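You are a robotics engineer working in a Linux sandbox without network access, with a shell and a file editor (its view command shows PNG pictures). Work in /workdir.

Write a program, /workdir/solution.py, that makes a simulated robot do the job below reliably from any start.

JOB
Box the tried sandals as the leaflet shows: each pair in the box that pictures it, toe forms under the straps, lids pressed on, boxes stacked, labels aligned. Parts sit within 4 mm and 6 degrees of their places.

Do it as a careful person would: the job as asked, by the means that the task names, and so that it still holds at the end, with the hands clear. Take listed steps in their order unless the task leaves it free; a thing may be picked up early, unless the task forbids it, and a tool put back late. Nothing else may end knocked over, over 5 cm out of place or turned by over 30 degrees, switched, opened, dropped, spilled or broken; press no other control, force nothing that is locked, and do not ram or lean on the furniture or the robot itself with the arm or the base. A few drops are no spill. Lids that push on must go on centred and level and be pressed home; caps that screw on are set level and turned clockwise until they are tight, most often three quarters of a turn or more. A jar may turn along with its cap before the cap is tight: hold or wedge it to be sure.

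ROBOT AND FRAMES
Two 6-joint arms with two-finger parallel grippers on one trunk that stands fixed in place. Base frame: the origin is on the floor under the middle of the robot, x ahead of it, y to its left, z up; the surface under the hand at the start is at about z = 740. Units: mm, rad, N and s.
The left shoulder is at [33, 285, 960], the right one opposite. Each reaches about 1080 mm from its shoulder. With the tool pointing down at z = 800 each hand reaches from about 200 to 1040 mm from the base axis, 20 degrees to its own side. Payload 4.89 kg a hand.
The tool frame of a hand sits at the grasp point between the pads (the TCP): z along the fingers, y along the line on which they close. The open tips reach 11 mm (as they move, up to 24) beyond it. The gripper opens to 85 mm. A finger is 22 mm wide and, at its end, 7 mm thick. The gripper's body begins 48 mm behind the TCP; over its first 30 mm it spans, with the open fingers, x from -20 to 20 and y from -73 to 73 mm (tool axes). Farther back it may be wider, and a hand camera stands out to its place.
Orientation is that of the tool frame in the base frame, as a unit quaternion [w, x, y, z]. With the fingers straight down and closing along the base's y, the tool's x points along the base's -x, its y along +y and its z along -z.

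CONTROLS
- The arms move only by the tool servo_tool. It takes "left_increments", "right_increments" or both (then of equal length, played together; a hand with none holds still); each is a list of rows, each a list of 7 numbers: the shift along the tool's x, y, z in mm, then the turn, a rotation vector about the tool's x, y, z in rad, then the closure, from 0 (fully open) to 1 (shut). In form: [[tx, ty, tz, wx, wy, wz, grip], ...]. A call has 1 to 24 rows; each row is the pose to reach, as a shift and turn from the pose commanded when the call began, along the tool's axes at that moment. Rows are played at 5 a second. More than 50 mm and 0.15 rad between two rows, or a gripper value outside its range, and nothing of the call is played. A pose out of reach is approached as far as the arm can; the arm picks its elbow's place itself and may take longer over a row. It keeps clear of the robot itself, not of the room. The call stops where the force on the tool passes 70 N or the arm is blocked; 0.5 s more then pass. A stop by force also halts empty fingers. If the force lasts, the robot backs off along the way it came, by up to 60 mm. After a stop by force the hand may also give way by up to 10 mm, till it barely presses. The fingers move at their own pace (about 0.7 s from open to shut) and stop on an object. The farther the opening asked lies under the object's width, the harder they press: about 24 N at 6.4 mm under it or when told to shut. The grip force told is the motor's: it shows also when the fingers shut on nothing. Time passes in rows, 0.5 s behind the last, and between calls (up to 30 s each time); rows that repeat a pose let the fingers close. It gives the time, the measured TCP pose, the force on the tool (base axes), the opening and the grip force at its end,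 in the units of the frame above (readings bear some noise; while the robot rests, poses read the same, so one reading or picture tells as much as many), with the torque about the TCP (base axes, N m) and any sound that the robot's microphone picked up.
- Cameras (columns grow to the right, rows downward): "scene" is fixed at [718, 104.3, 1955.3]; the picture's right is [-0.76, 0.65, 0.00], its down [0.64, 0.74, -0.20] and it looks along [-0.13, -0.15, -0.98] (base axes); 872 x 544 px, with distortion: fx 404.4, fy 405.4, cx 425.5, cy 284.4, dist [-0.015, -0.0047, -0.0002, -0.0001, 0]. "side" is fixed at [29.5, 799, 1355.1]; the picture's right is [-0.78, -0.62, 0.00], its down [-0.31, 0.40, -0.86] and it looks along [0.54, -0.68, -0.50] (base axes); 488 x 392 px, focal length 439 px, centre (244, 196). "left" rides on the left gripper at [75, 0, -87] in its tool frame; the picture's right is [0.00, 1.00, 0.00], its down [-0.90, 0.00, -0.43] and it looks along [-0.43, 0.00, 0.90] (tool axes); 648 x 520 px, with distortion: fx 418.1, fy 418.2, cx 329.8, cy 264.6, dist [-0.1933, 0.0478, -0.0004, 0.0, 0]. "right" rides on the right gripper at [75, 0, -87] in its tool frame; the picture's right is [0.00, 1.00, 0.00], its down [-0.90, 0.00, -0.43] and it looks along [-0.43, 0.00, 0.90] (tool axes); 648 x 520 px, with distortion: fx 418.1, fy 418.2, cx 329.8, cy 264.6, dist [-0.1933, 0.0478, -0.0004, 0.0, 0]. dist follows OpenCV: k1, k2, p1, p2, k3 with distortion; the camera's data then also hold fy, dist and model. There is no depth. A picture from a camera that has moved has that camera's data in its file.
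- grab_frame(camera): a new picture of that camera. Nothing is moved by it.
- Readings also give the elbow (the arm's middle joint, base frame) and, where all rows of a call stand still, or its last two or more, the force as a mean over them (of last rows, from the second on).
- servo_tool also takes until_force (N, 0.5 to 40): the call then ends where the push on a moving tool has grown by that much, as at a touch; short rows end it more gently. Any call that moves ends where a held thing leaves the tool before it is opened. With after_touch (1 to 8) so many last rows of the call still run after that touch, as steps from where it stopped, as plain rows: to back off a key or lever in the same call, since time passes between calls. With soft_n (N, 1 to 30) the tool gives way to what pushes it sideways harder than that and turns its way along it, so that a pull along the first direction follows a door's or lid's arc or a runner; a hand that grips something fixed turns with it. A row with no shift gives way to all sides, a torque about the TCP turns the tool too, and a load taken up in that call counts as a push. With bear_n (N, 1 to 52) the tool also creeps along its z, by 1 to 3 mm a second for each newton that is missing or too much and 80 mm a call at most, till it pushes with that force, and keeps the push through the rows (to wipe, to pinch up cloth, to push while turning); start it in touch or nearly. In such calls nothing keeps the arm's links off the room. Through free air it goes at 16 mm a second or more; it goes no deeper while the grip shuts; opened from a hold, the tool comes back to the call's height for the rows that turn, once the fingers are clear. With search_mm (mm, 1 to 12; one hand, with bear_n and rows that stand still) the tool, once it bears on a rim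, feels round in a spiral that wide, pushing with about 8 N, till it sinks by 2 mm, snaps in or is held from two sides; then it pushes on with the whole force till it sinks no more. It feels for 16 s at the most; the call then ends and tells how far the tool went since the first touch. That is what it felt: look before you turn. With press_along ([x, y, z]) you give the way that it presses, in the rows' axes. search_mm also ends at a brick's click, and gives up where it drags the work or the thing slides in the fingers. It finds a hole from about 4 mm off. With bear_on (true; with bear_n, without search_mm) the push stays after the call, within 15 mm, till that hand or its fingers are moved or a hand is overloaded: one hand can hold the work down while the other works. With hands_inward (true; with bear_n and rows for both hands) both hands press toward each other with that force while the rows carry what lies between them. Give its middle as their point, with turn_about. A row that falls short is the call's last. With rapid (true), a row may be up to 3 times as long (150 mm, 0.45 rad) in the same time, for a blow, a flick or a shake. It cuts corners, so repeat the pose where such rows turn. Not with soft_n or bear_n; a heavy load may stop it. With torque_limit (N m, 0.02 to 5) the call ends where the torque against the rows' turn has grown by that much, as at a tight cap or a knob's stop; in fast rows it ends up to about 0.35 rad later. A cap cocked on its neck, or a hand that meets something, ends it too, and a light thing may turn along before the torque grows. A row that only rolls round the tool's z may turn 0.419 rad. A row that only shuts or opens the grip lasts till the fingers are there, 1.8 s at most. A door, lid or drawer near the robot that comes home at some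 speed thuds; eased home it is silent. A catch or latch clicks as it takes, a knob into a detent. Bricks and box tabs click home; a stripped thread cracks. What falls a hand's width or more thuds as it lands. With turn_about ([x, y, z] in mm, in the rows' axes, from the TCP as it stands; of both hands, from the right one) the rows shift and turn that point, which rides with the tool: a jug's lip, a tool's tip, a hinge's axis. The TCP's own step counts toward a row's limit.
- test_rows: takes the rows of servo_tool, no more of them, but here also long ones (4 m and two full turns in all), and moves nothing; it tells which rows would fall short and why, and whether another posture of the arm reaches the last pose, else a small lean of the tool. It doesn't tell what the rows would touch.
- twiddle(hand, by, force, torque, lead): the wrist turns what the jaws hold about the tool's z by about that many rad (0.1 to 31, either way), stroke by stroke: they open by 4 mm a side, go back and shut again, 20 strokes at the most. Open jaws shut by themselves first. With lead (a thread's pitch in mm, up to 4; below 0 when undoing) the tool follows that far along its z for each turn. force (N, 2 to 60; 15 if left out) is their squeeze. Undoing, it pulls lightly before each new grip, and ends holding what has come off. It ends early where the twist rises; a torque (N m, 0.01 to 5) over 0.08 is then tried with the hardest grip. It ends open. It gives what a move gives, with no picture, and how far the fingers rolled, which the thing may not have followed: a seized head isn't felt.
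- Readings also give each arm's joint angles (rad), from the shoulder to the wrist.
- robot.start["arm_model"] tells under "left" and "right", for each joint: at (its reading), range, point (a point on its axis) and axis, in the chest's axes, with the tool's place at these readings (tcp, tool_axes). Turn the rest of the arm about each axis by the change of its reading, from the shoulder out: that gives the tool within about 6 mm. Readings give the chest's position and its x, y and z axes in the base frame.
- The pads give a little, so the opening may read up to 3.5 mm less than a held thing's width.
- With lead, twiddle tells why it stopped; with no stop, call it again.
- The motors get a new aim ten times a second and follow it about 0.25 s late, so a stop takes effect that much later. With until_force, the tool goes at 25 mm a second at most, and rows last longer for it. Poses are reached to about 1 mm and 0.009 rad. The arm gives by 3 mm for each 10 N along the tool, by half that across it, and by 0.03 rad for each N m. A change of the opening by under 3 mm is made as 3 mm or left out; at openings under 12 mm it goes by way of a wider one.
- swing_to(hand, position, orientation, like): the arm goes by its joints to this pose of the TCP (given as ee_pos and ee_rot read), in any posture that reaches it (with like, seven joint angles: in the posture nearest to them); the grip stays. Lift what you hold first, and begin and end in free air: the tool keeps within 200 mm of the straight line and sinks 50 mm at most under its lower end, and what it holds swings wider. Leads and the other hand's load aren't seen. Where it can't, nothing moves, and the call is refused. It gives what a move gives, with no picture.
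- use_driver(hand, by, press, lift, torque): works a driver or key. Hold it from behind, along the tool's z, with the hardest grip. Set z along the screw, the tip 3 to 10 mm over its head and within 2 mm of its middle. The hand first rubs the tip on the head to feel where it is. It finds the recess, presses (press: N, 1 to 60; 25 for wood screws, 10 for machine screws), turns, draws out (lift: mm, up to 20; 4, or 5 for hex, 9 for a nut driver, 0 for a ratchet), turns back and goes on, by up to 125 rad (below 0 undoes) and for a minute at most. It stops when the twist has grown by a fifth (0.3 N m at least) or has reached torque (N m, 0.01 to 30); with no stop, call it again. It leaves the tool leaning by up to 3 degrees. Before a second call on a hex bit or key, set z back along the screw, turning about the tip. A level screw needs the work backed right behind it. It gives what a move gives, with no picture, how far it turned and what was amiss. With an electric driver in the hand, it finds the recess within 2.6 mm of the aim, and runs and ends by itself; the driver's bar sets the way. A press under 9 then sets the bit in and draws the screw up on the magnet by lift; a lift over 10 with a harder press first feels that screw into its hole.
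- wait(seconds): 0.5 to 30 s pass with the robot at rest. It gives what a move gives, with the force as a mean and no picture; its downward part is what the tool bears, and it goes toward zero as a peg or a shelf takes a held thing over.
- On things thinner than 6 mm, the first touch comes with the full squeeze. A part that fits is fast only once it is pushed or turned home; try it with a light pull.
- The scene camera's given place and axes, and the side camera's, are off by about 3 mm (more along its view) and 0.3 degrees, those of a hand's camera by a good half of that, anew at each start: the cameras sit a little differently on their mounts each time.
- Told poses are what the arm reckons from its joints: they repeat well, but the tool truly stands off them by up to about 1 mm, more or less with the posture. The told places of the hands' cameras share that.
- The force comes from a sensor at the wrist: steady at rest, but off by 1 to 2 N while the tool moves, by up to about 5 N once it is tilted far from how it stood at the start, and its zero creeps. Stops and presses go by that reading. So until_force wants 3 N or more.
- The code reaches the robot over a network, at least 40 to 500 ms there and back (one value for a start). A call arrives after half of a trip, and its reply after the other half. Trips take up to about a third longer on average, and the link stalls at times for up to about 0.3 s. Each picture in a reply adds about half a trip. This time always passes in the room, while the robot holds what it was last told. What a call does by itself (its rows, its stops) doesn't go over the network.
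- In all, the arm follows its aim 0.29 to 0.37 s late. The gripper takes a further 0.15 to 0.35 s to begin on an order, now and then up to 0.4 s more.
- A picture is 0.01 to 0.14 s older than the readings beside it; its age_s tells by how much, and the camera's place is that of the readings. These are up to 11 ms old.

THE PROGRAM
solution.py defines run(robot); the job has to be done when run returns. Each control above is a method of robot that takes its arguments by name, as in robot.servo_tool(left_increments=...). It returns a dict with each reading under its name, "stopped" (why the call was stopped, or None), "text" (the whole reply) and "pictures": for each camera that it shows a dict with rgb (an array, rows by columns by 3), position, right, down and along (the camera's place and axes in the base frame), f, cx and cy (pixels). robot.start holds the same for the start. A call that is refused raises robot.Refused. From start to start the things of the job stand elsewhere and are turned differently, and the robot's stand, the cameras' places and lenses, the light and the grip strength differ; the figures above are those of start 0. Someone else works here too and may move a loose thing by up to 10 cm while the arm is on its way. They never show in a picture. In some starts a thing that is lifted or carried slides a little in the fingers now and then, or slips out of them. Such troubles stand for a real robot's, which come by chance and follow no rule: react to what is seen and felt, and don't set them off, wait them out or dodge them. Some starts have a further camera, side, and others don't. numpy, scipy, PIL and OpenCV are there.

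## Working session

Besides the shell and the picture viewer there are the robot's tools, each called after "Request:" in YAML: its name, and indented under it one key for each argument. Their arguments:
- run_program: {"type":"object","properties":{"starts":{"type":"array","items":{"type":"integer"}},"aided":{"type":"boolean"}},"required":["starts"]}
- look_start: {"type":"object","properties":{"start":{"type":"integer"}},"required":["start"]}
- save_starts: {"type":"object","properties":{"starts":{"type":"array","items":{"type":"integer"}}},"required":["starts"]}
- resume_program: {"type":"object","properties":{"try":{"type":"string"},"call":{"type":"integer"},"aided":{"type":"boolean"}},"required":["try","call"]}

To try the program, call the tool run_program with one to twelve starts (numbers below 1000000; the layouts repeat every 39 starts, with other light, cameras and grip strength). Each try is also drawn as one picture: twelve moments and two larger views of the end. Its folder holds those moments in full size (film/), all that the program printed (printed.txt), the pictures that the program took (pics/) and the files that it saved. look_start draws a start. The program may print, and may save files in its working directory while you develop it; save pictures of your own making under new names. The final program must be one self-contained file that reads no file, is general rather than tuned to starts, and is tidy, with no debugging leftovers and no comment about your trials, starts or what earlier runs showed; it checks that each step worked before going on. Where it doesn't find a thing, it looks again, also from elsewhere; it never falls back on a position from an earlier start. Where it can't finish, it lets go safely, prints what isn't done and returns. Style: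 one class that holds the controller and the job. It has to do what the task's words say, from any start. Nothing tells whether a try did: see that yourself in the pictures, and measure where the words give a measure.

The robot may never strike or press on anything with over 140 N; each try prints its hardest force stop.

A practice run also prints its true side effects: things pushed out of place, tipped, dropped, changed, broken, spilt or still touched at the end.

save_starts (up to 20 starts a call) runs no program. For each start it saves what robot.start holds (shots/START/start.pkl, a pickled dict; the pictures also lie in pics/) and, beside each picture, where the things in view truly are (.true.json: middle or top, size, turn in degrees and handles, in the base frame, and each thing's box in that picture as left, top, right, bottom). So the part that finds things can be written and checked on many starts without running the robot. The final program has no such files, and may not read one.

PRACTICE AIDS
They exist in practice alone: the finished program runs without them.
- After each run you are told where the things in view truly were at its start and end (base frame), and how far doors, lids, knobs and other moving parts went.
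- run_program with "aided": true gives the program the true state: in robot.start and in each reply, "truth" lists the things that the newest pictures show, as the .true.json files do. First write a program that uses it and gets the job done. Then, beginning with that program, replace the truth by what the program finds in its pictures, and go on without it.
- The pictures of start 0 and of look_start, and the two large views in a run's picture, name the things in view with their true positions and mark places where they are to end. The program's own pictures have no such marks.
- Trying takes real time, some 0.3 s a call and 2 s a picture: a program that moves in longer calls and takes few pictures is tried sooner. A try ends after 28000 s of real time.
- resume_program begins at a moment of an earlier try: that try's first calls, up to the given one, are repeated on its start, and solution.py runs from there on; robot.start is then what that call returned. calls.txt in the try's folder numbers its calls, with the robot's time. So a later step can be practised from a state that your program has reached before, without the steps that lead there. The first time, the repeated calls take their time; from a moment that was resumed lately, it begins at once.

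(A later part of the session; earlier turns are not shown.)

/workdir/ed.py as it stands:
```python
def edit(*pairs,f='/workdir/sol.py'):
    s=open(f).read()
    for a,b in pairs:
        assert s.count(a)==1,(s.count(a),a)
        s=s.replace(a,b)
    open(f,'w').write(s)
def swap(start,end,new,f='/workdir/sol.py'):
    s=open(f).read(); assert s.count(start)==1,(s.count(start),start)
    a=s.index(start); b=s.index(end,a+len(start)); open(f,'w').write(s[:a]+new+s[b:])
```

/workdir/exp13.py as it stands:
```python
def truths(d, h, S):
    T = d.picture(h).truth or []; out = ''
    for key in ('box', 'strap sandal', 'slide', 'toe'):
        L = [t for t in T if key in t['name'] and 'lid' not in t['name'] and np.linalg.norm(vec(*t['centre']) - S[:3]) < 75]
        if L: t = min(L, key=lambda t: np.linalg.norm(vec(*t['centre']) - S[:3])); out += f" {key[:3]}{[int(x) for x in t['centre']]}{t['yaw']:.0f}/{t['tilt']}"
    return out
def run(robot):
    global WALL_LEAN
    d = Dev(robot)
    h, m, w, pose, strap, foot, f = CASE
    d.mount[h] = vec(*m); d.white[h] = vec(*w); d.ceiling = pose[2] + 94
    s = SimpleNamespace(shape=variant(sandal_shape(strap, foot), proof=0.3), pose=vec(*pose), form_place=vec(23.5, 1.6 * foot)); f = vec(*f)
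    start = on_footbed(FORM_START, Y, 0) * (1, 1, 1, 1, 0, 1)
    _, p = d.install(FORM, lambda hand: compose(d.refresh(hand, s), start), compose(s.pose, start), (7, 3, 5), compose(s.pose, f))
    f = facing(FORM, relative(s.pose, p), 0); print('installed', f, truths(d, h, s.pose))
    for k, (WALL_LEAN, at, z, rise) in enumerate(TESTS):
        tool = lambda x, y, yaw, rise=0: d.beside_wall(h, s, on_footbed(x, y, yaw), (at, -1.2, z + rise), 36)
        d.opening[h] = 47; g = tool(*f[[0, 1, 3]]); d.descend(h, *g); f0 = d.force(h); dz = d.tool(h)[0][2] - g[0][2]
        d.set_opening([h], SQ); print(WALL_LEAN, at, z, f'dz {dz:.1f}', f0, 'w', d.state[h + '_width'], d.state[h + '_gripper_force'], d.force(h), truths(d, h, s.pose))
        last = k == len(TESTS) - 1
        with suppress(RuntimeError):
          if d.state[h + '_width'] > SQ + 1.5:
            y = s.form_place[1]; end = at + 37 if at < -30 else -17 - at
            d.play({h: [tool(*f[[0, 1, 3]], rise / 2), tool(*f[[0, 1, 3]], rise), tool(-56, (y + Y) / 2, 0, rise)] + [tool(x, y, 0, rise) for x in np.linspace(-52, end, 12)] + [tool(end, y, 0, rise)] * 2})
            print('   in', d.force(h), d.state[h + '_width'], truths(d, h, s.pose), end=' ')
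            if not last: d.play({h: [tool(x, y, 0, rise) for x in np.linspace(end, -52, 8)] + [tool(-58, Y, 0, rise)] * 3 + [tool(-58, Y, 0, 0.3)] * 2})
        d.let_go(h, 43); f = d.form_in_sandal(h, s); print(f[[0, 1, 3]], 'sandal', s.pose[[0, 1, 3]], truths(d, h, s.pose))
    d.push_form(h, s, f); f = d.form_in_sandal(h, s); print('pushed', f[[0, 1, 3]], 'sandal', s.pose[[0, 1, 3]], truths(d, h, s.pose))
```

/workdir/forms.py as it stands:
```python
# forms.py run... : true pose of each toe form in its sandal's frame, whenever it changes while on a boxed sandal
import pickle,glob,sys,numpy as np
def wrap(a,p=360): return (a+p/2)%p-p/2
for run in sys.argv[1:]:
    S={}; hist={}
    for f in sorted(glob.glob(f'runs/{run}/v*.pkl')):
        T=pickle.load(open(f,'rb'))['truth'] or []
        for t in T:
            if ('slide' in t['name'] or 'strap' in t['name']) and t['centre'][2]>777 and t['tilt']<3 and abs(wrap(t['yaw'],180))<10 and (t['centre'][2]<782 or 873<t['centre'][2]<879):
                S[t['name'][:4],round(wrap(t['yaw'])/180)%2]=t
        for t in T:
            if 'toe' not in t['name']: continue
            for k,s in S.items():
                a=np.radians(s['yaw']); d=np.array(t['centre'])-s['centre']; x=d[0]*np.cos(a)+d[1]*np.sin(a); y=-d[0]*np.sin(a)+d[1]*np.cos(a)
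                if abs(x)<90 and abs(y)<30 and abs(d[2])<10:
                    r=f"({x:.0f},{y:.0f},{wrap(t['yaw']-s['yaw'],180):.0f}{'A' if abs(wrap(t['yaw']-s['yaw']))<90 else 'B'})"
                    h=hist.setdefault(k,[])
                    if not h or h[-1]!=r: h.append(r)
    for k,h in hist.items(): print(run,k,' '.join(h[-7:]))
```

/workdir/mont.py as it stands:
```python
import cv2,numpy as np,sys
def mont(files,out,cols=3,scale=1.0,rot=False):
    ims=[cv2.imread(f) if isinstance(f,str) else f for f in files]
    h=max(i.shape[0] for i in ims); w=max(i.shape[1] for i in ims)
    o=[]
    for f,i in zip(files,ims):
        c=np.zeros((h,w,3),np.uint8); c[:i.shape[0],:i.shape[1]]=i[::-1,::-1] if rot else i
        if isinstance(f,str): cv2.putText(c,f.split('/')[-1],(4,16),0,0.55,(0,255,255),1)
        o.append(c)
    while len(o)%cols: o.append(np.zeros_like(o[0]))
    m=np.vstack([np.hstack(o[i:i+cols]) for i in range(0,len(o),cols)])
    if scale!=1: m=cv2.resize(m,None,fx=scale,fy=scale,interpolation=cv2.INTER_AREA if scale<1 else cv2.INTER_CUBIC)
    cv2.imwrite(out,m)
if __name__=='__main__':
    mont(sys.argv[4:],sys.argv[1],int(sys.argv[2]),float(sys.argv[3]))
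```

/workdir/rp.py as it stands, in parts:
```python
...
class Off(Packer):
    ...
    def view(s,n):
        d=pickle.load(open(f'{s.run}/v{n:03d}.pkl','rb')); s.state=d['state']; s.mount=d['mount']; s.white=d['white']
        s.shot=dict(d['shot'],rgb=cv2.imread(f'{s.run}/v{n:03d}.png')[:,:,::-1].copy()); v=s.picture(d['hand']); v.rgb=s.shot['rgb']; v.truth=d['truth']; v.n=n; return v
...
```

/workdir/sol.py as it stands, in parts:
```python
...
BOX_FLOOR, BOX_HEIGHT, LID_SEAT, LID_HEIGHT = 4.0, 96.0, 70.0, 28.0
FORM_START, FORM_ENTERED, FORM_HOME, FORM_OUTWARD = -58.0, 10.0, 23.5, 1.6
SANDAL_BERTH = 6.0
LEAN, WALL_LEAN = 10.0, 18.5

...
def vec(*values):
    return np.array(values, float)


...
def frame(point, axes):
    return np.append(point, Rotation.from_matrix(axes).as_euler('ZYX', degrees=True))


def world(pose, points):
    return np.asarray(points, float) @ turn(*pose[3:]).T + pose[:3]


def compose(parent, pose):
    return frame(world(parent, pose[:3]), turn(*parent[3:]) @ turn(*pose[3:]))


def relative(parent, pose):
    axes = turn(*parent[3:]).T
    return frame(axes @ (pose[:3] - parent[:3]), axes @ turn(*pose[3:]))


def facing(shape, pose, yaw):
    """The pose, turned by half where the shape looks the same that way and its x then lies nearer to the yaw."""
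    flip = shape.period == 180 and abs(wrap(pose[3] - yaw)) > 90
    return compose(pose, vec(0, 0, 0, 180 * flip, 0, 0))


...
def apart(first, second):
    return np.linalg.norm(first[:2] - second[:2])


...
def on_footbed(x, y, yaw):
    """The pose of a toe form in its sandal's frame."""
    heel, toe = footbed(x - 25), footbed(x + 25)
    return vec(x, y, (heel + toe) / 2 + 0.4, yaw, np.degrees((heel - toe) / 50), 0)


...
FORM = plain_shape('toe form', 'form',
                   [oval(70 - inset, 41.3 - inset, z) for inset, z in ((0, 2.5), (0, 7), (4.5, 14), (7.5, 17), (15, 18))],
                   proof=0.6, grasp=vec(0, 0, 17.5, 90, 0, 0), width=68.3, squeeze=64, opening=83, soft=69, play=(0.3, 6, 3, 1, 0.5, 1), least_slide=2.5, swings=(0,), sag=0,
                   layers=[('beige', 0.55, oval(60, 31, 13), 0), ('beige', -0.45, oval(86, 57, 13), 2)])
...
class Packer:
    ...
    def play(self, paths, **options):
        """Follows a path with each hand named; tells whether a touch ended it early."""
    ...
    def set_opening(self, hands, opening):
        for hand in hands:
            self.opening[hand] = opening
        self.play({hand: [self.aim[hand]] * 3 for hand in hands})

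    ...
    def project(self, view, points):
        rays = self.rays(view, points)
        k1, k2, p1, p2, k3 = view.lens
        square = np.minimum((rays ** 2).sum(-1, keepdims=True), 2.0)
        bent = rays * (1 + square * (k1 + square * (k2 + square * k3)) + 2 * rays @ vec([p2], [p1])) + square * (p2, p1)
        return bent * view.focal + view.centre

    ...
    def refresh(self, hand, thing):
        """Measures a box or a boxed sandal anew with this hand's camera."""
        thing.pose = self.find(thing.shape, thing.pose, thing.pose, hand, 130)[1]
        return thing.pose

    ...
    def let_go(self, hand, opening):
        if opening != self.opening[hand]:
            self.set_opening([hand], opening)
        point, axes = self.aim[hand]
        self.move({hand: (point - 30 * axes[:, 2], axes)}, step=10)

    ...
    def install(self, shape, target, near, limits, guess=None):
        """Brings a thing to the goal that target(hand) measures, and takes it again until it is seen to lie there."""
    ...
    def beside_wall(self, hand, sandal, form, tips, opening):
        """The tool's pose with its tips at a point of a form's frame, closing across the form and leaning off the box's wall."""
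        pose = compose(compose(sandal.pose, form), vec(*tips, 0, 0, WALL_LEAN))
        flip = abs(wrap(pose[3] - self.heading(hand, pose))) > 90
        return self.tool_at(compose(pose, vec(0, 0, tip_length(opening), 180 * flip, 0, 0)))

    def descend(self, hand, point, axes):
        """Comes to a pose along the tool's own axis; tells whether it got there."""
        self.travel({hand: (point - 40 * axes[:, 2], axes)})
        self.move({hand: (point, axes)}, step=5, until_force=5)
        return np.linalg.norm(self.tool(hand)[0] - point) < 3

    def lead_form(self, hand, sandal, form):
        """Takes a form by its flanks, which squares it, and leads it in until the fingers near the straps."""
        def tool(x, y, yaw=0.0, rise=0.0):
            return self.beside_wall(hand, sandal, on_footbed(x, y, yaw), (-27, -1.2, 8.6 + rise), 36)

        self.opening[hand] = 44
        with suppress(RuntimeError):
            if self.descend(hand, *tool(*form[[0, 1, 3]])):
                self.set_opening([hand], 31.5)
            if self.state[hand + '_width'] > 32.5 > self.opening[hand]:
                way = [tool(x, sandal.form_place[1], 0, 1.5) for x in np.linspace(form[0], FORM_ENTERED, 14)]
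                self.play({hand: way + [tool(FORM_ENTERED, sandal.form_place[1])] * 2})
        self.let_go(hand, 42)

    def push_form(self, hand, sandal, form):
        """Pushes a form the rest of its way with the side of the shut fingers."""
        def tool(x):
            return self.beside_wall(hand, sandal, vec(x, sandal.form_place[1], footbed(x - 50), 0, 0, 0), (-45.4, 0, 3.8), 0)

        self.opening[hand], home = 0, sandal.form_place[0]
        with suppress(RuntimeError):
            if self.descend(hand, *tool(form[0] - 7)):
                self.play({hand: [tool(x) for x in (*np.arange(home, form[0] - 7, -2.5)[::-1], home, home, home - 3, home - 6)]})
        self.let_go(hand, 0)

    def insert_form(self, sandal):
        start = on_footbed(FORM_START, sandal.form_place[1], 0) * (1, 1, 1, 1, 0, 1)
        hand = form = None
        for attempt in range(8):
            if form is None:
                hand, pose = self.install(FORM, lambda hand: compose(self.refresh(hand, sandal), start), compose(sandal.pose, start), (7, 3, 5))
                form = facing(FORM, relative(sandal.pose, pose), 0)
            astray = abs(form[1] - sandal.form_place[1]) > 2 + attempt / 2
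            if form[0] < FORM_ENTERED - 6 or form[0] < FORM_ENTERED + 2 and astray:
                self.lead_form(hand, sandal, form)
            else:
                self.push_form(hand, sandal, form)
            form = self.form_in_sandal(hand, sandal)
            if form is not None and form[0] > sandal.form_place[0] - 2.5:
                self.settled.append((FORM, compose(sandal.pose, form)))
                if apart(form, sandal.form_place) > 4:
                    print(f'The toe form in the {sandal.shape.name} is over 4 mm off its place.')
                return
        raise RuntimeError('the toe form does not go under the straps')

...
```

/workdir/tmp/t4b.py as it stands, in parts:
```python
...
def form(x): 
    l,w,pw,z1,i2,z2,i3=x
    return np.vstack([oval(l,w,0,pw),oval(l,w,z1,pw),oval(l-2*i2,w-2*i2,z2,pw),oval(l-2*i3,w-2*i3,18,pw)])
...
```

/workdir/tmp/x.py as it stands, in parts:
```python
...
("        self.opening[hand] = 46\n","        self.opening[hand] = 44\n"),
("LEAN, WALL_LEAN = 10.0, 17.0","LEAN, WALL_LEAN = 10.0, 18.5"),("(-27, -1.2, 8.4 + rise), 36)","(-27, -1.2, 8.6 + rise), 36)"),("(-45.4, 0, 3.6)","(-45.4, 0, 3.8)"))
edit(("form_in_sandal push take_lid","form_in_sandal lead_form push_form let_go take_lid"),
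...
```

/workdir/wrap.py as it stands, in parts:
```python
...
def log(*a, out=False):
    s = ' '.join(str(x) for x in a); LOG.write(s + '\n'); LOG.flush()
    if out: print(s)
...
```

```bash
cd /workdir; cat > tmp/sym.py <<'EOF'
from rp import *
import glob
# mean top view of forms in their true frame, at z=7, from near-vertical looks
acc=[]; 
for run in ['056_start33','056_start9','056_start14','056_start38','056_start25','056_start5','048_start20','048_start27']:
    o=Off(run)
    for l in open(f'runs/{run}/log.txt'):
        if 'fit toe form [' in l and ',' not in l.split(']')[0] and ' 749. ' in l.split('->')[1][:40] and float(l.split('q ')[1][:4])>0.8:
            n=int(l.split('[')[1].split(']')[0]); p=np.array(l.split('-> [')[1].split(']')[0].split(),float)
            if any(a[0]==(run,n) for a in acc): continue
            v=o.view(n); t=min([t for t in v.truth if 'toe' in t['name']],key=lambda t:apart(vec(*t['centre']),p))
            if abs(wrap(p[3]-t['yaw']))>90: p[3]+=180
            x,y=np.meshgrid(np.arange(-45,45.1,.2),np.arange(-30,30.1,.2))
            px=o.project(v,world(p,np.dstack([x,y,0*x+9]))).astype(np.float32)
            im=cv2.remap(v.rgb,px,None,cv2.INTER_CUBIC); side=relative(p,vec(*v.origin,0,0,0))[:3]
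            acc.append(((run,n),im,side))
print(len(acc), [a[2].round().tolist() for a in acc[:8]])
A=[a[1] for a in acc if a[2][1]>0]; B=[a[1] for a in acc if a[2][1]<0]
m=lambda L:np.mean([x/np.mean(x[120:180,180:270]) for x in np.float32(L)],0)
a,b=m(A),m(B); out=np.vstack([np.hstack([a,b]),np.hstack([a[:,::-1],b[::-1,::-1]])])
cv2.imwrite('tmp/sym.png',np.clip((out[:,:,::-1]-0.55)*400,0,255).astype(np.uint8)); print(len(A),len(B))
EOF
python - < tmp/sym.py
```

```text
22 [[3.0, -59.0, 250.0], [3.0, 57.0, 249.0], [-8.0, -55.0, 250.0], [-1.0, -57.0, 250.0], [2.0, 72.0, 327.0], [-1.0, -57.0, 249.0], [1.0, -55.0, 249.0], [5.0, -74.0, 326.0]]
10 12
```

View /workdir/tmp/sym.png

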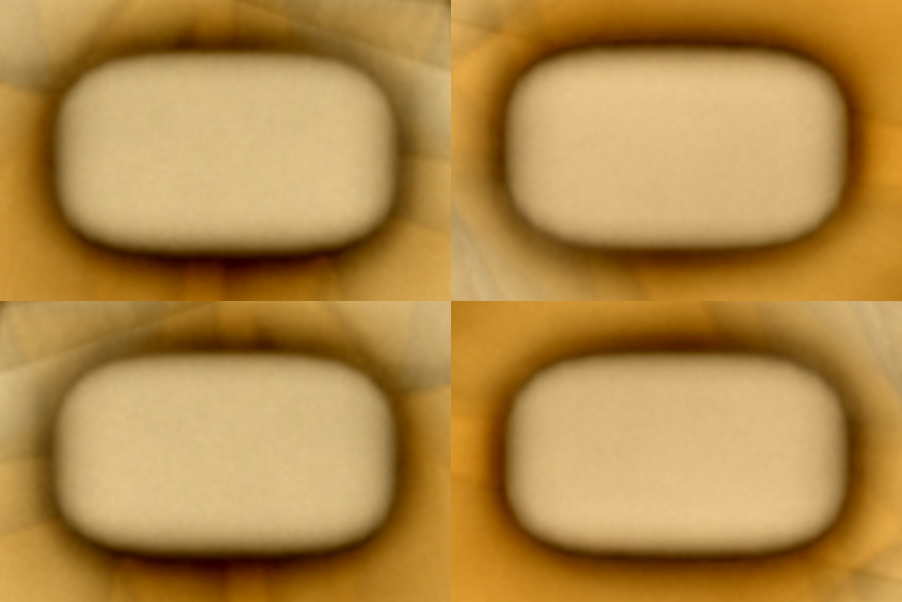

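```bash
cd /workdir; python - <<'EOF'
s=open('exp13.py').read()
s=s.replace("""    start = on_footbed(FORM_START, Y, 0) * (1, 1, 1, 1, 0, 1)
    _, p = d.install(FORM, lambda hand: compose(d.refresh(hand, s), start), compose(s.pose, start), (7, 3, 5), compose(s.pose, f))
    f = facing(FORM, relative(s.pose, p), 0); print('installed', f, truths(d, h, s.pose))
""","""    for Y in YS:
        start = on_footbed(FORM_START, Y, 0) * (1, 1, 1, 1, 0, 1)
        _, p = d.install(FORM, lambda hand: compose(d.refresh(hand, s), start), compose(s.pose, start), (7, 3, 5), compose(s.pose, f))
        f = facing(FORM, relative(s.pose, p), 0); print('installed', f, truths(d, h, s.pose))
""").replace("end = at + 37 if at < -30 else -17 - at","end = -16 - at")
open('exp13.py','w').write(s)
EOF
cat sol.py wrap.py exp13.py tmp/case.txt > solution.py; echo "YS=(-3,-9); SQ=34; TESTS = [(17, -27, 4, 4), (17, -27, 5.2, 3), (17, -27, 2.8, 5), (17, -30, 3.5, 4.5), (17, -27, 6.4, 2), (17, -29, 3.5, 4.5)]" >> solution.py
```

```text
(no output)
```

Request:
resume_program:
  try: "056_start5"
  call: 115
  aided: true

```text
start 5: the program ran to its end; ended at 602 s after 161 calls; force stops 0; side effects: none; picture: runs/062_start5/film.png
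truly, at the start (base frame, mm): coral slide sandal middle [463.0, -489.0, 775.0], turned -3.0 degrees; toe form middle [650.0, 316.0, 758.0], turned 100.0 degrees; coral slide sandal middle [487.0, 171.0, 775.0], turned 177.0 degrees; toe form middle [630.0, -518.0, 758.0], turned -71.0 degrees; lagoon sandal box middle [490.0, -213.0, 797.0], turned -90.0 degrees; teal cross-strap sandal middle [463.0, 280.0, 774.0], turned -177.0 degrees; toe form middle [822.0, 350.0, 754.0], turned 180.0 degrees; teal cross-strap sandal middle [487.0, -380.0, 774.0], turned 3.0 degrees; toe form middle [865.0, -511.0, 756.0], turned 144.0 degrees; navy box lid middle [762.0, 67.0, 763.0], turned -180.0 degrees; navy box lid middle [762.0, -277.0, 763.0], turned -180.0 degrees; coral sandal box middle [490.0, 3.0, 797.0], turned -90.0 degrees; returns board middle [590.0, -105.0, 744.0], turned -90.0 degrees; number one cube middle [630.0, -634.0, 754.0], turned -88.0 degrees; number nine cube middle [692.0, -634.0, 754.0], turned -89.0 degrees; number nine cube middle [630.0, -696.0, 754.0], turned -94.0 degrees
truly, at the end (base frame, mm): coral slide sandal middle [489.0, 45.0, 779.0], turned 0.0 degrees; toe form middle [514.0, 46.0, 774.0], turned 2.0 degrees; coral slide sandal middle [489.0, -40.0, 779.0], turned 179.0 degrees; toe form middle [630.0, -518.0, 758.0], turned -71.0 degrees; lagoon sandal box middle [490.0, -213.0, 797.0], turned -90.0 degrees; teal cross-strap sandal middle [463.0, 280.0, 774.0], turned -177.0 degrees; toe form middle [822.0, 350.0, 754.0], turned 180.0 degrees; teal cross-strap sandal middle [487.0, -380.0, 774.0], turned 3.0 degrees; toe form middle [865.0, -511.0, 756.0], turned 144.0 degrees; navy box lid middle [762.0, 67.0, 763.0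], turned -180.0 degrees; navy box lid middle [762.0, -277.0, 763.0], turned -180.0 degrees; coral sandal box middle [490.0, 3.0, 797.0], turned -90.0 degrees; returns board middle [590.0, -105.0, 744.0], turned -90.0 degrees
installed [-58.4  -2.5  15.3  -0.3  -0.    0. ]  box[490, 3, 797]-90/0 toe[431, 43, 777]179/1
installed [-59.5 -11.1  15.3  -0.6  -0.    0. ]  box[490, 3, 797]-90/0 toe[430, 35, 777]-1/1
17 -27 4 dz 0.1 [ 0.3 -0.1  1.6] w 37.5 9.6 [-0.1 -0.3  3.4]  box[490, 3, 797]-90/0 toe[431, 32, 777]0/0
   in [ 0.1 -0.5  1.3] 37.5  box[490, 3, 797]-90/0 toe[501, 46, 778]1/1 [-58.5  -9.8   0.3] sandal [489.6  44.6   0. ]  box[490, 3, 797]-90/0 toe[432, 35, 777]0/1
17 -27 5.2 dz 0.5 [ 0.4 -0.1  1.7] w 37.2 7.4 [ 0.2 -0.1  3.5]  box[490, 3, 797]-90/0 toe[432, 34, 777]2/0
   in [ 0.3 -0.4  1.2] 37.2  box[490, 3, 797]-90/0 toe[502, 47, 778]2/1 [-57.8  -9.2   0.7] sandal [489.9  44.6   0.1]  box[490, 3, 797]-90/0 toe[433, 35, 777]1/1
17 -27 2.8 dz 0.1 [ 0.3 -0.2  1.5] w 38.8 10.8 [ 0.2 -0.6  1.8]  box[490, 3, 797]-90/0 toe[433, 34, 777]3/0
   in [-0.1  0.1  0.3] 38.8  box[490, 3, 797]-90/0 toe[501, 45, 779]2/1 [-58.1 -10.    1.2] sandal [489.6  44.7   0. ]  box[490, 3, 797]-90/0 toe[432, 34, 777]2/1
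17 -30 3.5 dz 0.1 [0.5 0.1 1.2] w 38.4 12.2 [ 0.1 -0.2  1.3]  box[490, 3, 797]-90/0 toe[433, 33, 778]3/0
   in [0.  0.  0.8] 38.4  box[490, 3, 797]-90/0 toe[504, 45, 779]3/1 [-57.9  -9.    1.4] sandal [489.5  44.6   0. ]  box[490, 3, 797]-90/0 toe[432, 35, 777]2/1
17 -27 6.4 dz -0.1 [ 0.4 -0.1  1.3] w 37.2 6.8 [0.1 0.2 1. ]  box[490, 3, 797]-90/0 toe[433, 35, 777]2/1
   in [0.  0.  0.7] 37.2  box[490, 3, 797]-90/0 toe[501, 46, 776]1/2 [-58.5  -9.3   0.5] sandal [489.8  44.5   0. ]  box[490, 3, 797]-90/0 toe[432, 35, 777]1/1
17 -29 3.5 dz -0.4 [0.1 0.2 1. ] w 38.4 11.7 [0.1 0.3 1.2]  box[490, 3, 797]-90/0 toe[432, 34, 777]2/0
   in [ 0.3 -0.2  1. ] 38.4  box[490, 3, 797]-90/0 toe[504, 45, 780]1/1 [13.3  0.1  0.4] sandal [489.8  44.5   0.1]  box[490, 3, 797]-90/0 toe[504, 45, 775]1/1
pushed [23.2  0.1  0.6] sandal [489.8  44.6   0.1]  box[490, 3, 797]-90/0 toe[514, 46, 774]2/1
```

```bash
cd /workdir; cat ed.py; cat > tmp/e.py <<'EOF'
from ed import *
edit(("FORM_START, FORM_ENTERED, FORM_HOME, FORM_OUTWARD = -58.0, 10.0, 23.5, 1.6",
      "FORM_START, FORM_ENTERED, FORM_HOME = -58.5, 13.0, 23.5\nFORM_OVERHANGING, FORM_OUTWARD = -8.7, 1.6"),
     ("LEAN, WALL_LEAN = 10.0, 18.5","LEAN, WALL_LEAN = 10.0, 17.0"),
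     ("(-45.4, 0, 3.8)","(-46.2, 0, 3.3)"))
swap("    def lead_form(", "    def push_form(", '''    def lead_form(self, hand, sandal, form):
        """Takes a form by its flanks, which squares it, and leads it in until the fingers near the straps."""
        def tool(x, y, yaw, height):
            return self.beside_wall(hand, sandal, on_footbed(x, y, yaw), (-29, 0, height), 36)

        # The lower finger gets a deep hold only where the form overhangs the sole.
        deep, clear = np.interp(form[1], (-7, -4), (3.8, 6.2)), 7.9
        lying, entered = form[[0, 1, 3]], vec(FORM_ENTERED, sandal.form_place[1], -1)
        self.opening[hand] = 46
        with suppress(RuntimeError):
            if self.descend(hand, *tool(*lying, deep)):
                self.set_opening([hand], 34)
            if self.state[hand + '_width'] > 35.5 > self.opening[hand]:
                centred = np.linspace(lying, (lying[0], *entered[1:]), 4)
                self.play({hand: [tool(*step, clear) for step in (*centred, *np.linspace(centred[-1], entered, 14), entered)]})
        self.let_go(hand, 43)

''')
edit(("on_footbed(FORM_START, sandal.form_place[1], 0)","on_footbed(FORM_START, FORM_OVERHANGING, 0)"),
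     ("(7, 3, 5))","(7, 2.5, 5))"),
     ('''            astray = abs(form[1] - sandal.form_place[1]) > 2 + attempt / 2
            if form[0] < FORM_ENTERED - 6 or form[0] < FORM_ENTERED + 2 and astray:
''','''                leads = 3
            astray = abs(form[1] - sandal.form_place[1]) > 3.2 or form[0] < FORM_ENTERED - 15
            if astray and leads and form[0] < FORM_ENTERED + 2:
                leads -= 1
'''))
EOF
python - < tmp/e.py; sed -n '/def lead_form/,/# Lids/p' sol.py; cat sol.py wrap.py > solution.py; python -c "import solution"
```

```text
def edit(*pairs,f='/workdir/sol.py'):
    s=open(f).read()
    for a,b in pairs:
        assert s.count(a)==1,(s.count(a),a)
        s=s.replace(a,b)
    open(f,'w').write(s)
def swap(start,end,new,f='/workdir/sol.py'):
    s=open(f).read(); assert s.count(start)==1,(s.count(start),start)
    a=s.index(start); b=s.index(end,a+len(start)); open(f,'w').write(s[:a]+new+s[b:])
    def lead_form(self, hand, sandal, form):
        """Takes a form by its flanks, which squares it, and leads it in until the fingers near the straps."""
        def tool(x, y, yaw, height):
            return self.beside_wall(hand, sandal, on_footbed(x, y, yaw), (-29, 0, height), 36)

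        # The lower finger gets a deep hold only where the form overhangs the sole.
        deep, clear = np.interp(form[1], (-7, -4), (3.8, 6.2)), 7.9
        lying, entered = form[[0, 1, 3]], vec(FORM_ENTERED, sandal.form_place[1], -1)
        self.opening[hand] = 46
        with suppress(RuntimeError):
            if self.descend(hand, *tool(*lying, deep)):
                self.set_opening([hand], 34)
            if self.state[hand + '_width'] > 35.5 > self.opening[hand]:
                centred = np.linspace(lying, (lying[0], *entered[1:]), 4)
                self.play({hand: [tool(*step, clear) for step in (*centred, *np.linspace(centred[-1], entered, 14), entered)]})
        self.let_go(hand, 43)

    def push_form(self, hand, sandal, form):
        """Pushes a form the rest of its way with the side of the shut fingers."""
        def tool(x):
            return self.beside_wall(hand, sandal, vec(x, sandal.form_place[1], footbed(x - 50), 0, 0, 0), (-46.2, 0, 3.3), 0)

        self.opening[hand], home = 0, sandal.form_place[0]
        with suppress(RuntimeError):
            if self.descend(hand, *tool(form[0] - 7)):
                self.play({hand: [tool(x) for x in (*np.arange(home, form[0] - 7, -2.5)[::-1], home, home, home - 3, home - 6)]})
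        self.let_go(hand, 0)

    def insert_form(self, sandal):
        start = on_footbed(FORM_START, FORM_OVERHANGING, 0) * (1, 1, 1, 1, 0, 1)
        hand = form = None
        for attempt in range(8):
            if form is None:
                hand, pose = self.install(FORM, lambda hand: compose(self.refresh(hand, sandal), start), compose(sandal.pose, start), (7, 2.5, 5))
                form = facing(FORM, relative(sandal.pose, pose), 0)
                leads = 3
            astray = abs(form[1] - sandal.form_place[1]) > 3.2 or form[0] < FORM_ENTERED - 15
            if astray and leads and form[0] < FORM_ENTERED + 2:
                leads -= 1
                self.lead_form(hand, sandal, form)
            else:
                self.push_form(hand, sandal, form)
            form = self.form_in_sandal(hand, sandal)
            if form is not None and form[0] > sandal.form_place[0] - 2.5:
                self.settled.append((FORM, compose(sandal.pose, form)))
                if apart(form, sandal.form_place) > 4:
                    print(f'The toe form in the {sandal.shape.name} is over 4 mm off its place.')
                return
        raise RuntimeError('the toe form does not go under the straps')

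    # Lids
```

```bash
cd /workdir; python - <<'EOF'
from ed import *
edit(("for step in (*centred, *np.linspace","for step in (lying, *centred, *np.linspace"))
EOF
cat sol.py wrap.py > solution.py; cp sol.py tmp/sol_063.py
```

```text
(no output)
```

Request:
run_program:
  starts: [33,9,14,38,25,5]
  aided: true

```text
start 33: the program ran to its end; ended at 1072 s after 421 calls; force stops 0; side effects: none; picture: runs/063_start33/film.png
truly, at the start (base frame, mm): coral slide sandal middle [360.0, -457.0, 774.0], turned -151.0 degrees; toe form middle [581.0, 417.0, 758.0], turned -69.0 degrees; coral slide sandal middle [437.0, 270.0, 775.0], turned 177.0 degrees; toe form middle [549.0, -450.0, 757.0], turned -48.0 degrees; lagoon sandal box middle [440.0, -113.0, 797.0], turned -90.0 degrees; teal cross-strap sandal middle [413.0, 380.0, 774.0], turned -177.0 degrees; toe form middle [797.0, 402.0, 758.0], turned 178.0 degrees; teal cross-strap sandal middle [437.0, -280.0, 774.0], turned 3.0 degrees; toe form middle [785.0, -455.0, 756.0], turned 82.0 degrees; navy box lid middle [712.0, 167.0, 763.0], turned 180.0 degrees; navy box lid middle [712.0, -177.0, 763.0], turned 180.0 degrees; coral sandal box middle [440.0, 103.0, 797.0], turned -90.0 degrees; returns board middle [540.0, -5.0, 744.0], turned -90.0 degrees; number one cube middle [580.0, -534.0, 754.0], turned -88.0 degrees; number nine cube middle [642.0, -534.0, 754.0], turned -89.0 degrees; number three cube middle [704.0, -534.0, 754.0], turned -92.0 degrees
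truly, at the end (base frame, mm): coral slide sandal middle [440.0, 146.0, 779.0], turned 0.0 degrees; toe form middle [464.0, 150.0, 774.0], turned 0.0 degrees; coral slide sandal middle [440.0, 60.0, 779.0], turned 180.0 degrees; lagoon sandal box middle [440.0, 103.0, 895.0], turned -89.0 degrees; teal cross-strap sandal middle [440.0, 147.0, 876.0], turned -1.0 degrees; toe form middle [417.0, 60.0, 774.0], turned 0.0 degrees; toe form middle [417.0, 61.0, 872.0], turned 2.0 degrees; navy box lid middle [440.0, 103.0, 833.0], turned -90.0 degrees; navy box lid middle [440.0, 103.0, 931.0], turned -90.0 degrees; number one cube middle [580.0, -534.0, 754.0], turned -88.0 degrees; number nine cube middle [580.0, -596.0, 754.0], turned -94.0 degrees; number two cube middle [580.0, -658.0, 754.0], turned -85.0 degrees; number nine cube middle [580.0, -720.0, 754.0], turned -90.0 degrees
calls 421 pictures 120 time 1072 cpu 53

start 9: the program ran to its end; ended at 1050 s after 438 calls; force stops 0; side effects: none; picture: runs/063_start9/film.png
truly, at the start (base frame, mm): coral slide sandal middle [513.0, -440.0, 775.0], turned -3.0 degrees; toe form middle [701.0, 374.0, 758.0], turned -4.0 degrees; coral slide sandal middle [537.0, 220.0, 775.0], turned 177.0 degrees; toe form middle [704.0, -463.0, 758.0], turned 102.0 degrees; lagoon sandal box middle [540.0, -163.0, 797.0], turned -90.0 degrees; teal cross-strap sandal middle [513.0, 330.0, 774.0], turned -177.0 degrees; toe form middle [841.0, 378.0, 758.0], turned -5.0 degrees; teal cross-strap sandal middle [537.0, -330.0, 774.0], turned 3.0 degrees; toe form middle [891.0, -487.0, 758.0], turned 113.0 degrees; navy box lid middle [812.0, 117.0, 763.0], turned 180.0 degrees; navy box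 lid middle [812.0, -227.0, 763.0], turned 180.0 degrees; coral sandal box middle [540.0, 53.0, 797.0], turned -90.0 degrees; returns board middle [640.0, -55.0, 744.0], turned -90.0 degrees
truly, at the end (base frame, mm): coral slide sandal middle [539.0, 95.0, 779.0], turned 0.0 degrees; toe form middle [564.0, 99.0, 774.0], turned -1.0 degrees; toe form middle [567.0, 97.0, 872.0], turned 179.0 degrees; lagoon sandal box middle [542.0, 52.0, 895.0], turned -91.0 degrees; teal cross-strap sandal middle [543.0, 96.0, 876.0], turned -2.0 degrees; toe form middle [516.0, 9.0, 774.0], turned 179.0 degrees; teal cross-strap sandal middle [542.0, 9.0, 876.0], turned 179.0 degrees; toe form middle [519.0, 10.0, 872.0], turned 0.0 degrees; navy box lid middle [541.0, 52.0, 833.0], turned -90.0 degrees; navy box lid middle [542.0, 52.0, 931.0], turned -90.0 degrees
calls 438 pictures 127 time 1050 cpu 54

start 14: the program ran to its end; ended at 1163 s after 472 calls; force stops 0; side effects: none; picture: runs/063_start14/film.png
truly, at the start (base frame, mm): coral slide sandal middle [454.0, -471.0, 775.0], turned 0.0 degrees; toe form middle [637.0, 324.0, 758.0], turned -79.0 degrees; coral slide sandal middle [487.0, 221.0, 775.0], turned 177.0 degrees; toe form middle [633.0, -427.0, 758.0], turned -27.0 degrees; lagoon sandal box middle [490.0, -163.0, 797.0], turned -90.0 degrees; teal cross-strap sandal middle [440.0, 354.0, 774.0], turned -176.0 degrees; toe form middle [721.0, 343.0, 758.0], turned -138.0 degrees; teal cross-strap sandal middle [487.0, -330.0, 774.0], turned 3.0 degrees; toe form middle [802.0, -492.0, 758.0], turned -11.0 degrees; navy box lid middle [762.0, 117.0, 763.0], turned -180.0 degrees; navy box lid middle [762.0, -227.0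, 763.0], turned -180.0 degrees; coral sandal box middle [490.0, 53.0, 797.0], turned -90.0 degrees; number one cube middle [630.0, -584.0, 754.0], turned -88.0 degrees; number nine cube middle [692.0, -584.0, 754.0], turned -89.0 degrees; returns board middle [590.0, -55.0, 744.0], turned -90.0 degrees; number three cube middle [754.0, -584.0, 754.0], turned -92.0 degrees
truly, at the end (base frame, mm): coral slide sandal middle [490.0, 96.0, 779.0], turned 0.0 degrees; toe form middle [516.0, 99.0, 774.0], turned -2.0 degrees; toe form middle [515.0, 98.0, 872.0], turned 2.0 degrees; lagoon sandal box middle [491.0, 51.0, 895.0], turned -90.0 degrees; teal cross-strap sandal middle [491.0, 94.0, 876.0], turned 0.0 degrees; toe form middle [467.0, 11.0, 774.0], turned 180.0 degrees; teal cross-strap sandal middle [491.0, 9.0, 876.0], turned 180.0 degrees; toe form middle [468.0, 8.0, 872.0], turned -180.0 degrees; navy box lid middle [491.0, 53.0, 833.0], turned -90.0 degrees; navy box lid middle [491.0, 51.0, 931.0], turned -90.0 degrees; number one cube middle [630.0, -584.0, 754.0], turned -88.0 degrees
   EXC in set_down c101 v39: stopped in row 10 (left hand): the held thing left the tool; the commanded pose is now the measured one
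   EXC in set_down c289 v90: stopped in row 14 (right hand): the held thing left the tool; the commanded pose is now the measured one
   EXC in set_down c368 v113: stopped in row 8 (right hand): the held thing left the tool; the commanded pose is now the measured one
calls 472 pictures 137 time 1163 cpu 56

start 38: the program ran to its end; ended at 1181 s after 454 calls; force stops 0; side effects: none; picture: runs/063_start38/film.png
truly, at the start (base frame, mm): coral slide sandal middle [501.0, -405.0, 774.0], turned -143.0 degrees; toe form middle [765.0, 458.0, 758.0], turned -47.0 degrees; coral slide sandal middle [587.0, 320.0, 775.0], turned 177.0 degrees; toe form middle [759.0, -353.0, 758.0], turned 56.0 degrees; lagoon sandal box middle [590.0, -63.0, 797.0], turned -90.0 degrees; teal cross-strap sandal middle [563.0, 430.0, 774.0], turned -177.0 degrees; toe form middle [905.0, 458.0, 758.0], turned -70.0 degrees; teal cross-strap sandal middle [587.0, -230.0, 774.0], turned 3.0 degrees; toe form middle [927.0, -369.0, 758.0], turned -10.0 degrees; navy box lid middle [862.0, 217.0, 763.0], turned 180.0 degrees; navy box lid middle [862.0, -127.0, 763.0], turned 180.0 degrees; coral sandal box middle [590.0, 153.0, 797.0], turned -90.0 degrees; returns board middle [690.0, 45.0, 744.0], turned -90.0 degrees
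truly, at the end (base frame, mm): coral slide sandal middle [590.0, 194.0, 779.0], turned 1.0 degrees; toe form middle [615.0, 197.0, 774.0], turned 0.0 degrees; coral slide sandal middle [591.0, 109.0, 779.0], turned 179.0 degrees; lagoon sandal box middle [591.0, 152.0, 895.0], turned -90.0 degrees; teal cross-strap sandal middle [593.0, 195.0, 876.0], turned 0.0 degrees; toe form middle [568.0, 111.0, 774.0], turned 179.0 degrees; toe form middle [567.0, 109.0, 872.0], turned 177.0 degrees; navy box lid middle [591.0, 153.0, 833.0], turned -90.0 degrees; navy box lid middle [591.0, 152.0, 931.0], turned -90.0 degrees
   EXC in set_down c316 v96: stopped in row 5 (right hand): the held thing left the tool; the commanded pose is now the measured one
calls 454 pictures 126 time 1181 cpu 53

start 25: the program ran to its end; ended at 1097 s after 425 calls; force stops 0; side effects: none; picture: runs/063_start25/film.png
truly, at the start (base frame, mm): coral slide sandal middle [363.0, -489.0, 775.0], turned -3.0 degrees; toe form middle [587.0, 326.0, 758.0], turned 170.0 degrees; coral slide sandal middle [387.0, 171.0, 775.0], turned 177.0 degrees; toe form middle [552.0, -529.0, 758.0], turned 113.0 degrees; lagoon sandal box middle [390.0, -213.0, 797.0], turned -90.0 degrees; teal cross-strap sandal middle [350.0, 311.0, 774.0], turned 166.0 degrees; toe form middle [765.0, 308.0, 756.0], turned 68.0 degrees; teal cross-strap sandal middle [387.0, -380.0, 774.0], turned 3.0 degrees; toe form middle [738.0, -526.0, 758.0], turned 21.0 degrees; navy box lid middle [662.0, 67.0, 763.0], turned -180.0 degrees; navy box lid middle [662.0, -277.0, 763.0], turned -180.0 degrees; number one cube middle [530.0, -634.0, 754.0], turned -88.0 degrees; coral sandal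 box middle [390.0, 3.0, 797.0], turned -90.0 degrees; number nine cube middle [592.0, -634.0, 754.0], turned -89.0 degrees; boxing leaflet middle [878.0, -91.0, 873.0], turned -90.0 degrees; number three cube middle [654.0, -634.0, 754.0], turned -92.0 degrees
truly, at the end (base frame, mm): coral slide sandal middle [389.0, 47.0, 779.0], turned 1.0 degrees; toe form middle [414.0, 48.0, 872.0], turned 179.0 degrees; lagoon sandal box middle [391.0, 3.0, 895.0], turned -90.0 degrees; teal cross-strap sandal middle [391.0, 47.0, 876.0], turned 0.0 degrees; toe form middle [367.0, -39.0, 774.0], turned 0.0 degrees; teal cross-strap sandal middle [390.0, -39.0, 876.0], turned 180.0 degrees; toe form middle [367.0, -40.0, 872.0], turned 1.0 degrees; navy box lid middle [391.0, 3.0, 833.0], turned -90.0 degrees; navy box lid middle [391.0, 3.0, 931.0], turned -90.0 degrees; number one cube middle [530.0, -634.0, 754.0], turned -88.0 degrees; number nine cube middle [530.0, -696.0, 754.0], turned -94.0 degrees; number nine cube middle [592.0, -634.0, 754.0], turned -89.0 degrees; number two cube middle [530.0, -758.0, 754.0], turned -85.0 degrees; number two cube middle [592.0, -696.0, 754.0], turned -98.0 degrees
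calls 425 pictures 121 time 1097 cpu 52

start 5: the program ran to its end; ended at 1133 s after 449 calls; force stops 0; side effects: none; picture: runs/063_start5/film.png
truly, at the start (base frame, mm): coral slide sandal middle [463.0, -489.0, 775.0], turned -3.0 degrees; toe form middle [650.0, 316.0, 758.0], turned 100.0 degrees; coral slide sandal middle [487.0, 171.0, 775.0], turned 177.0 degrees; toe form middle [630.0, -518.0, 758.0], turned -71.0 degrees; lagoon sandal box middle [490.0, -213.0, 797.0], turned -90.0 degrees; teal cross-strap sandal middle [463.0, 280.0, 774.0], turned -177.0 degrees; toe form middle [822.0, 350.0, 754.0], turned 180.0 degrees; teal cross-strap sandal middle [487.0, -380.0, 774.0], turned 3.0 degrees; toe form middle [865.0, -511.0, 756.0], turned 144.0 degrees; navy box lid middle [762.0, 67.0, 763.0], turned -180.0 degrees; navy box lid middle [762.0, -277.0, 763.0], turned -180.0 degrees; coral sandal box middle [490.0, 3.0, 797.0], turned -90.0 degrees; returns board middle [590.0, -105.0, 744.0], turned -90.0 degrees; number one cube middle [630.0, -634.0, 754.0], turned -88.0 degrees; number nine cube middle [692.0, -634.0, 754.0], turned -89.0 degrees; number nine cube middle [630.0, -696.0, 754.0], turned -94.0 degrees
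truly, at the end (base frame, mm): coral slide sandal middle [491.0, 45.0, 779.0], turned 1.0 degrees; toe form middle [517.0, 47.0, 872.0], turned -2.0 degrees; lagoon sandal box middle [492.0, 3.0, 895.0], turned -90.0 degrees; teal cross-strap sandal middle [493.0, 45.0, 876.0], turned -1.0 degrees; toe form middle [466.0, -40.0, 774.0], turned -2.0 degrees; teal cross-strap sandal middle [492.0, -40.0, 876.0], turned -180.0 degrees; toe form middle [469.0, -41.0, 872.0], turned 1.0 degrees; navy box lid middle [491.0, 3.0, 833.0], turned -90.0 degrees; navy box lid middle [492.0, 3.0, 931.0], turned -90.0 degrees; number one cube middle [630.0, -634.0, 754.0], turned -88.0 degrees
   EXC in set_down c282 v89: stopped in row 7 (right hand): the held thing left the tool; the commanded pose is now the measured one
calls 449 pictures 130 time 1132 cpu 55
```

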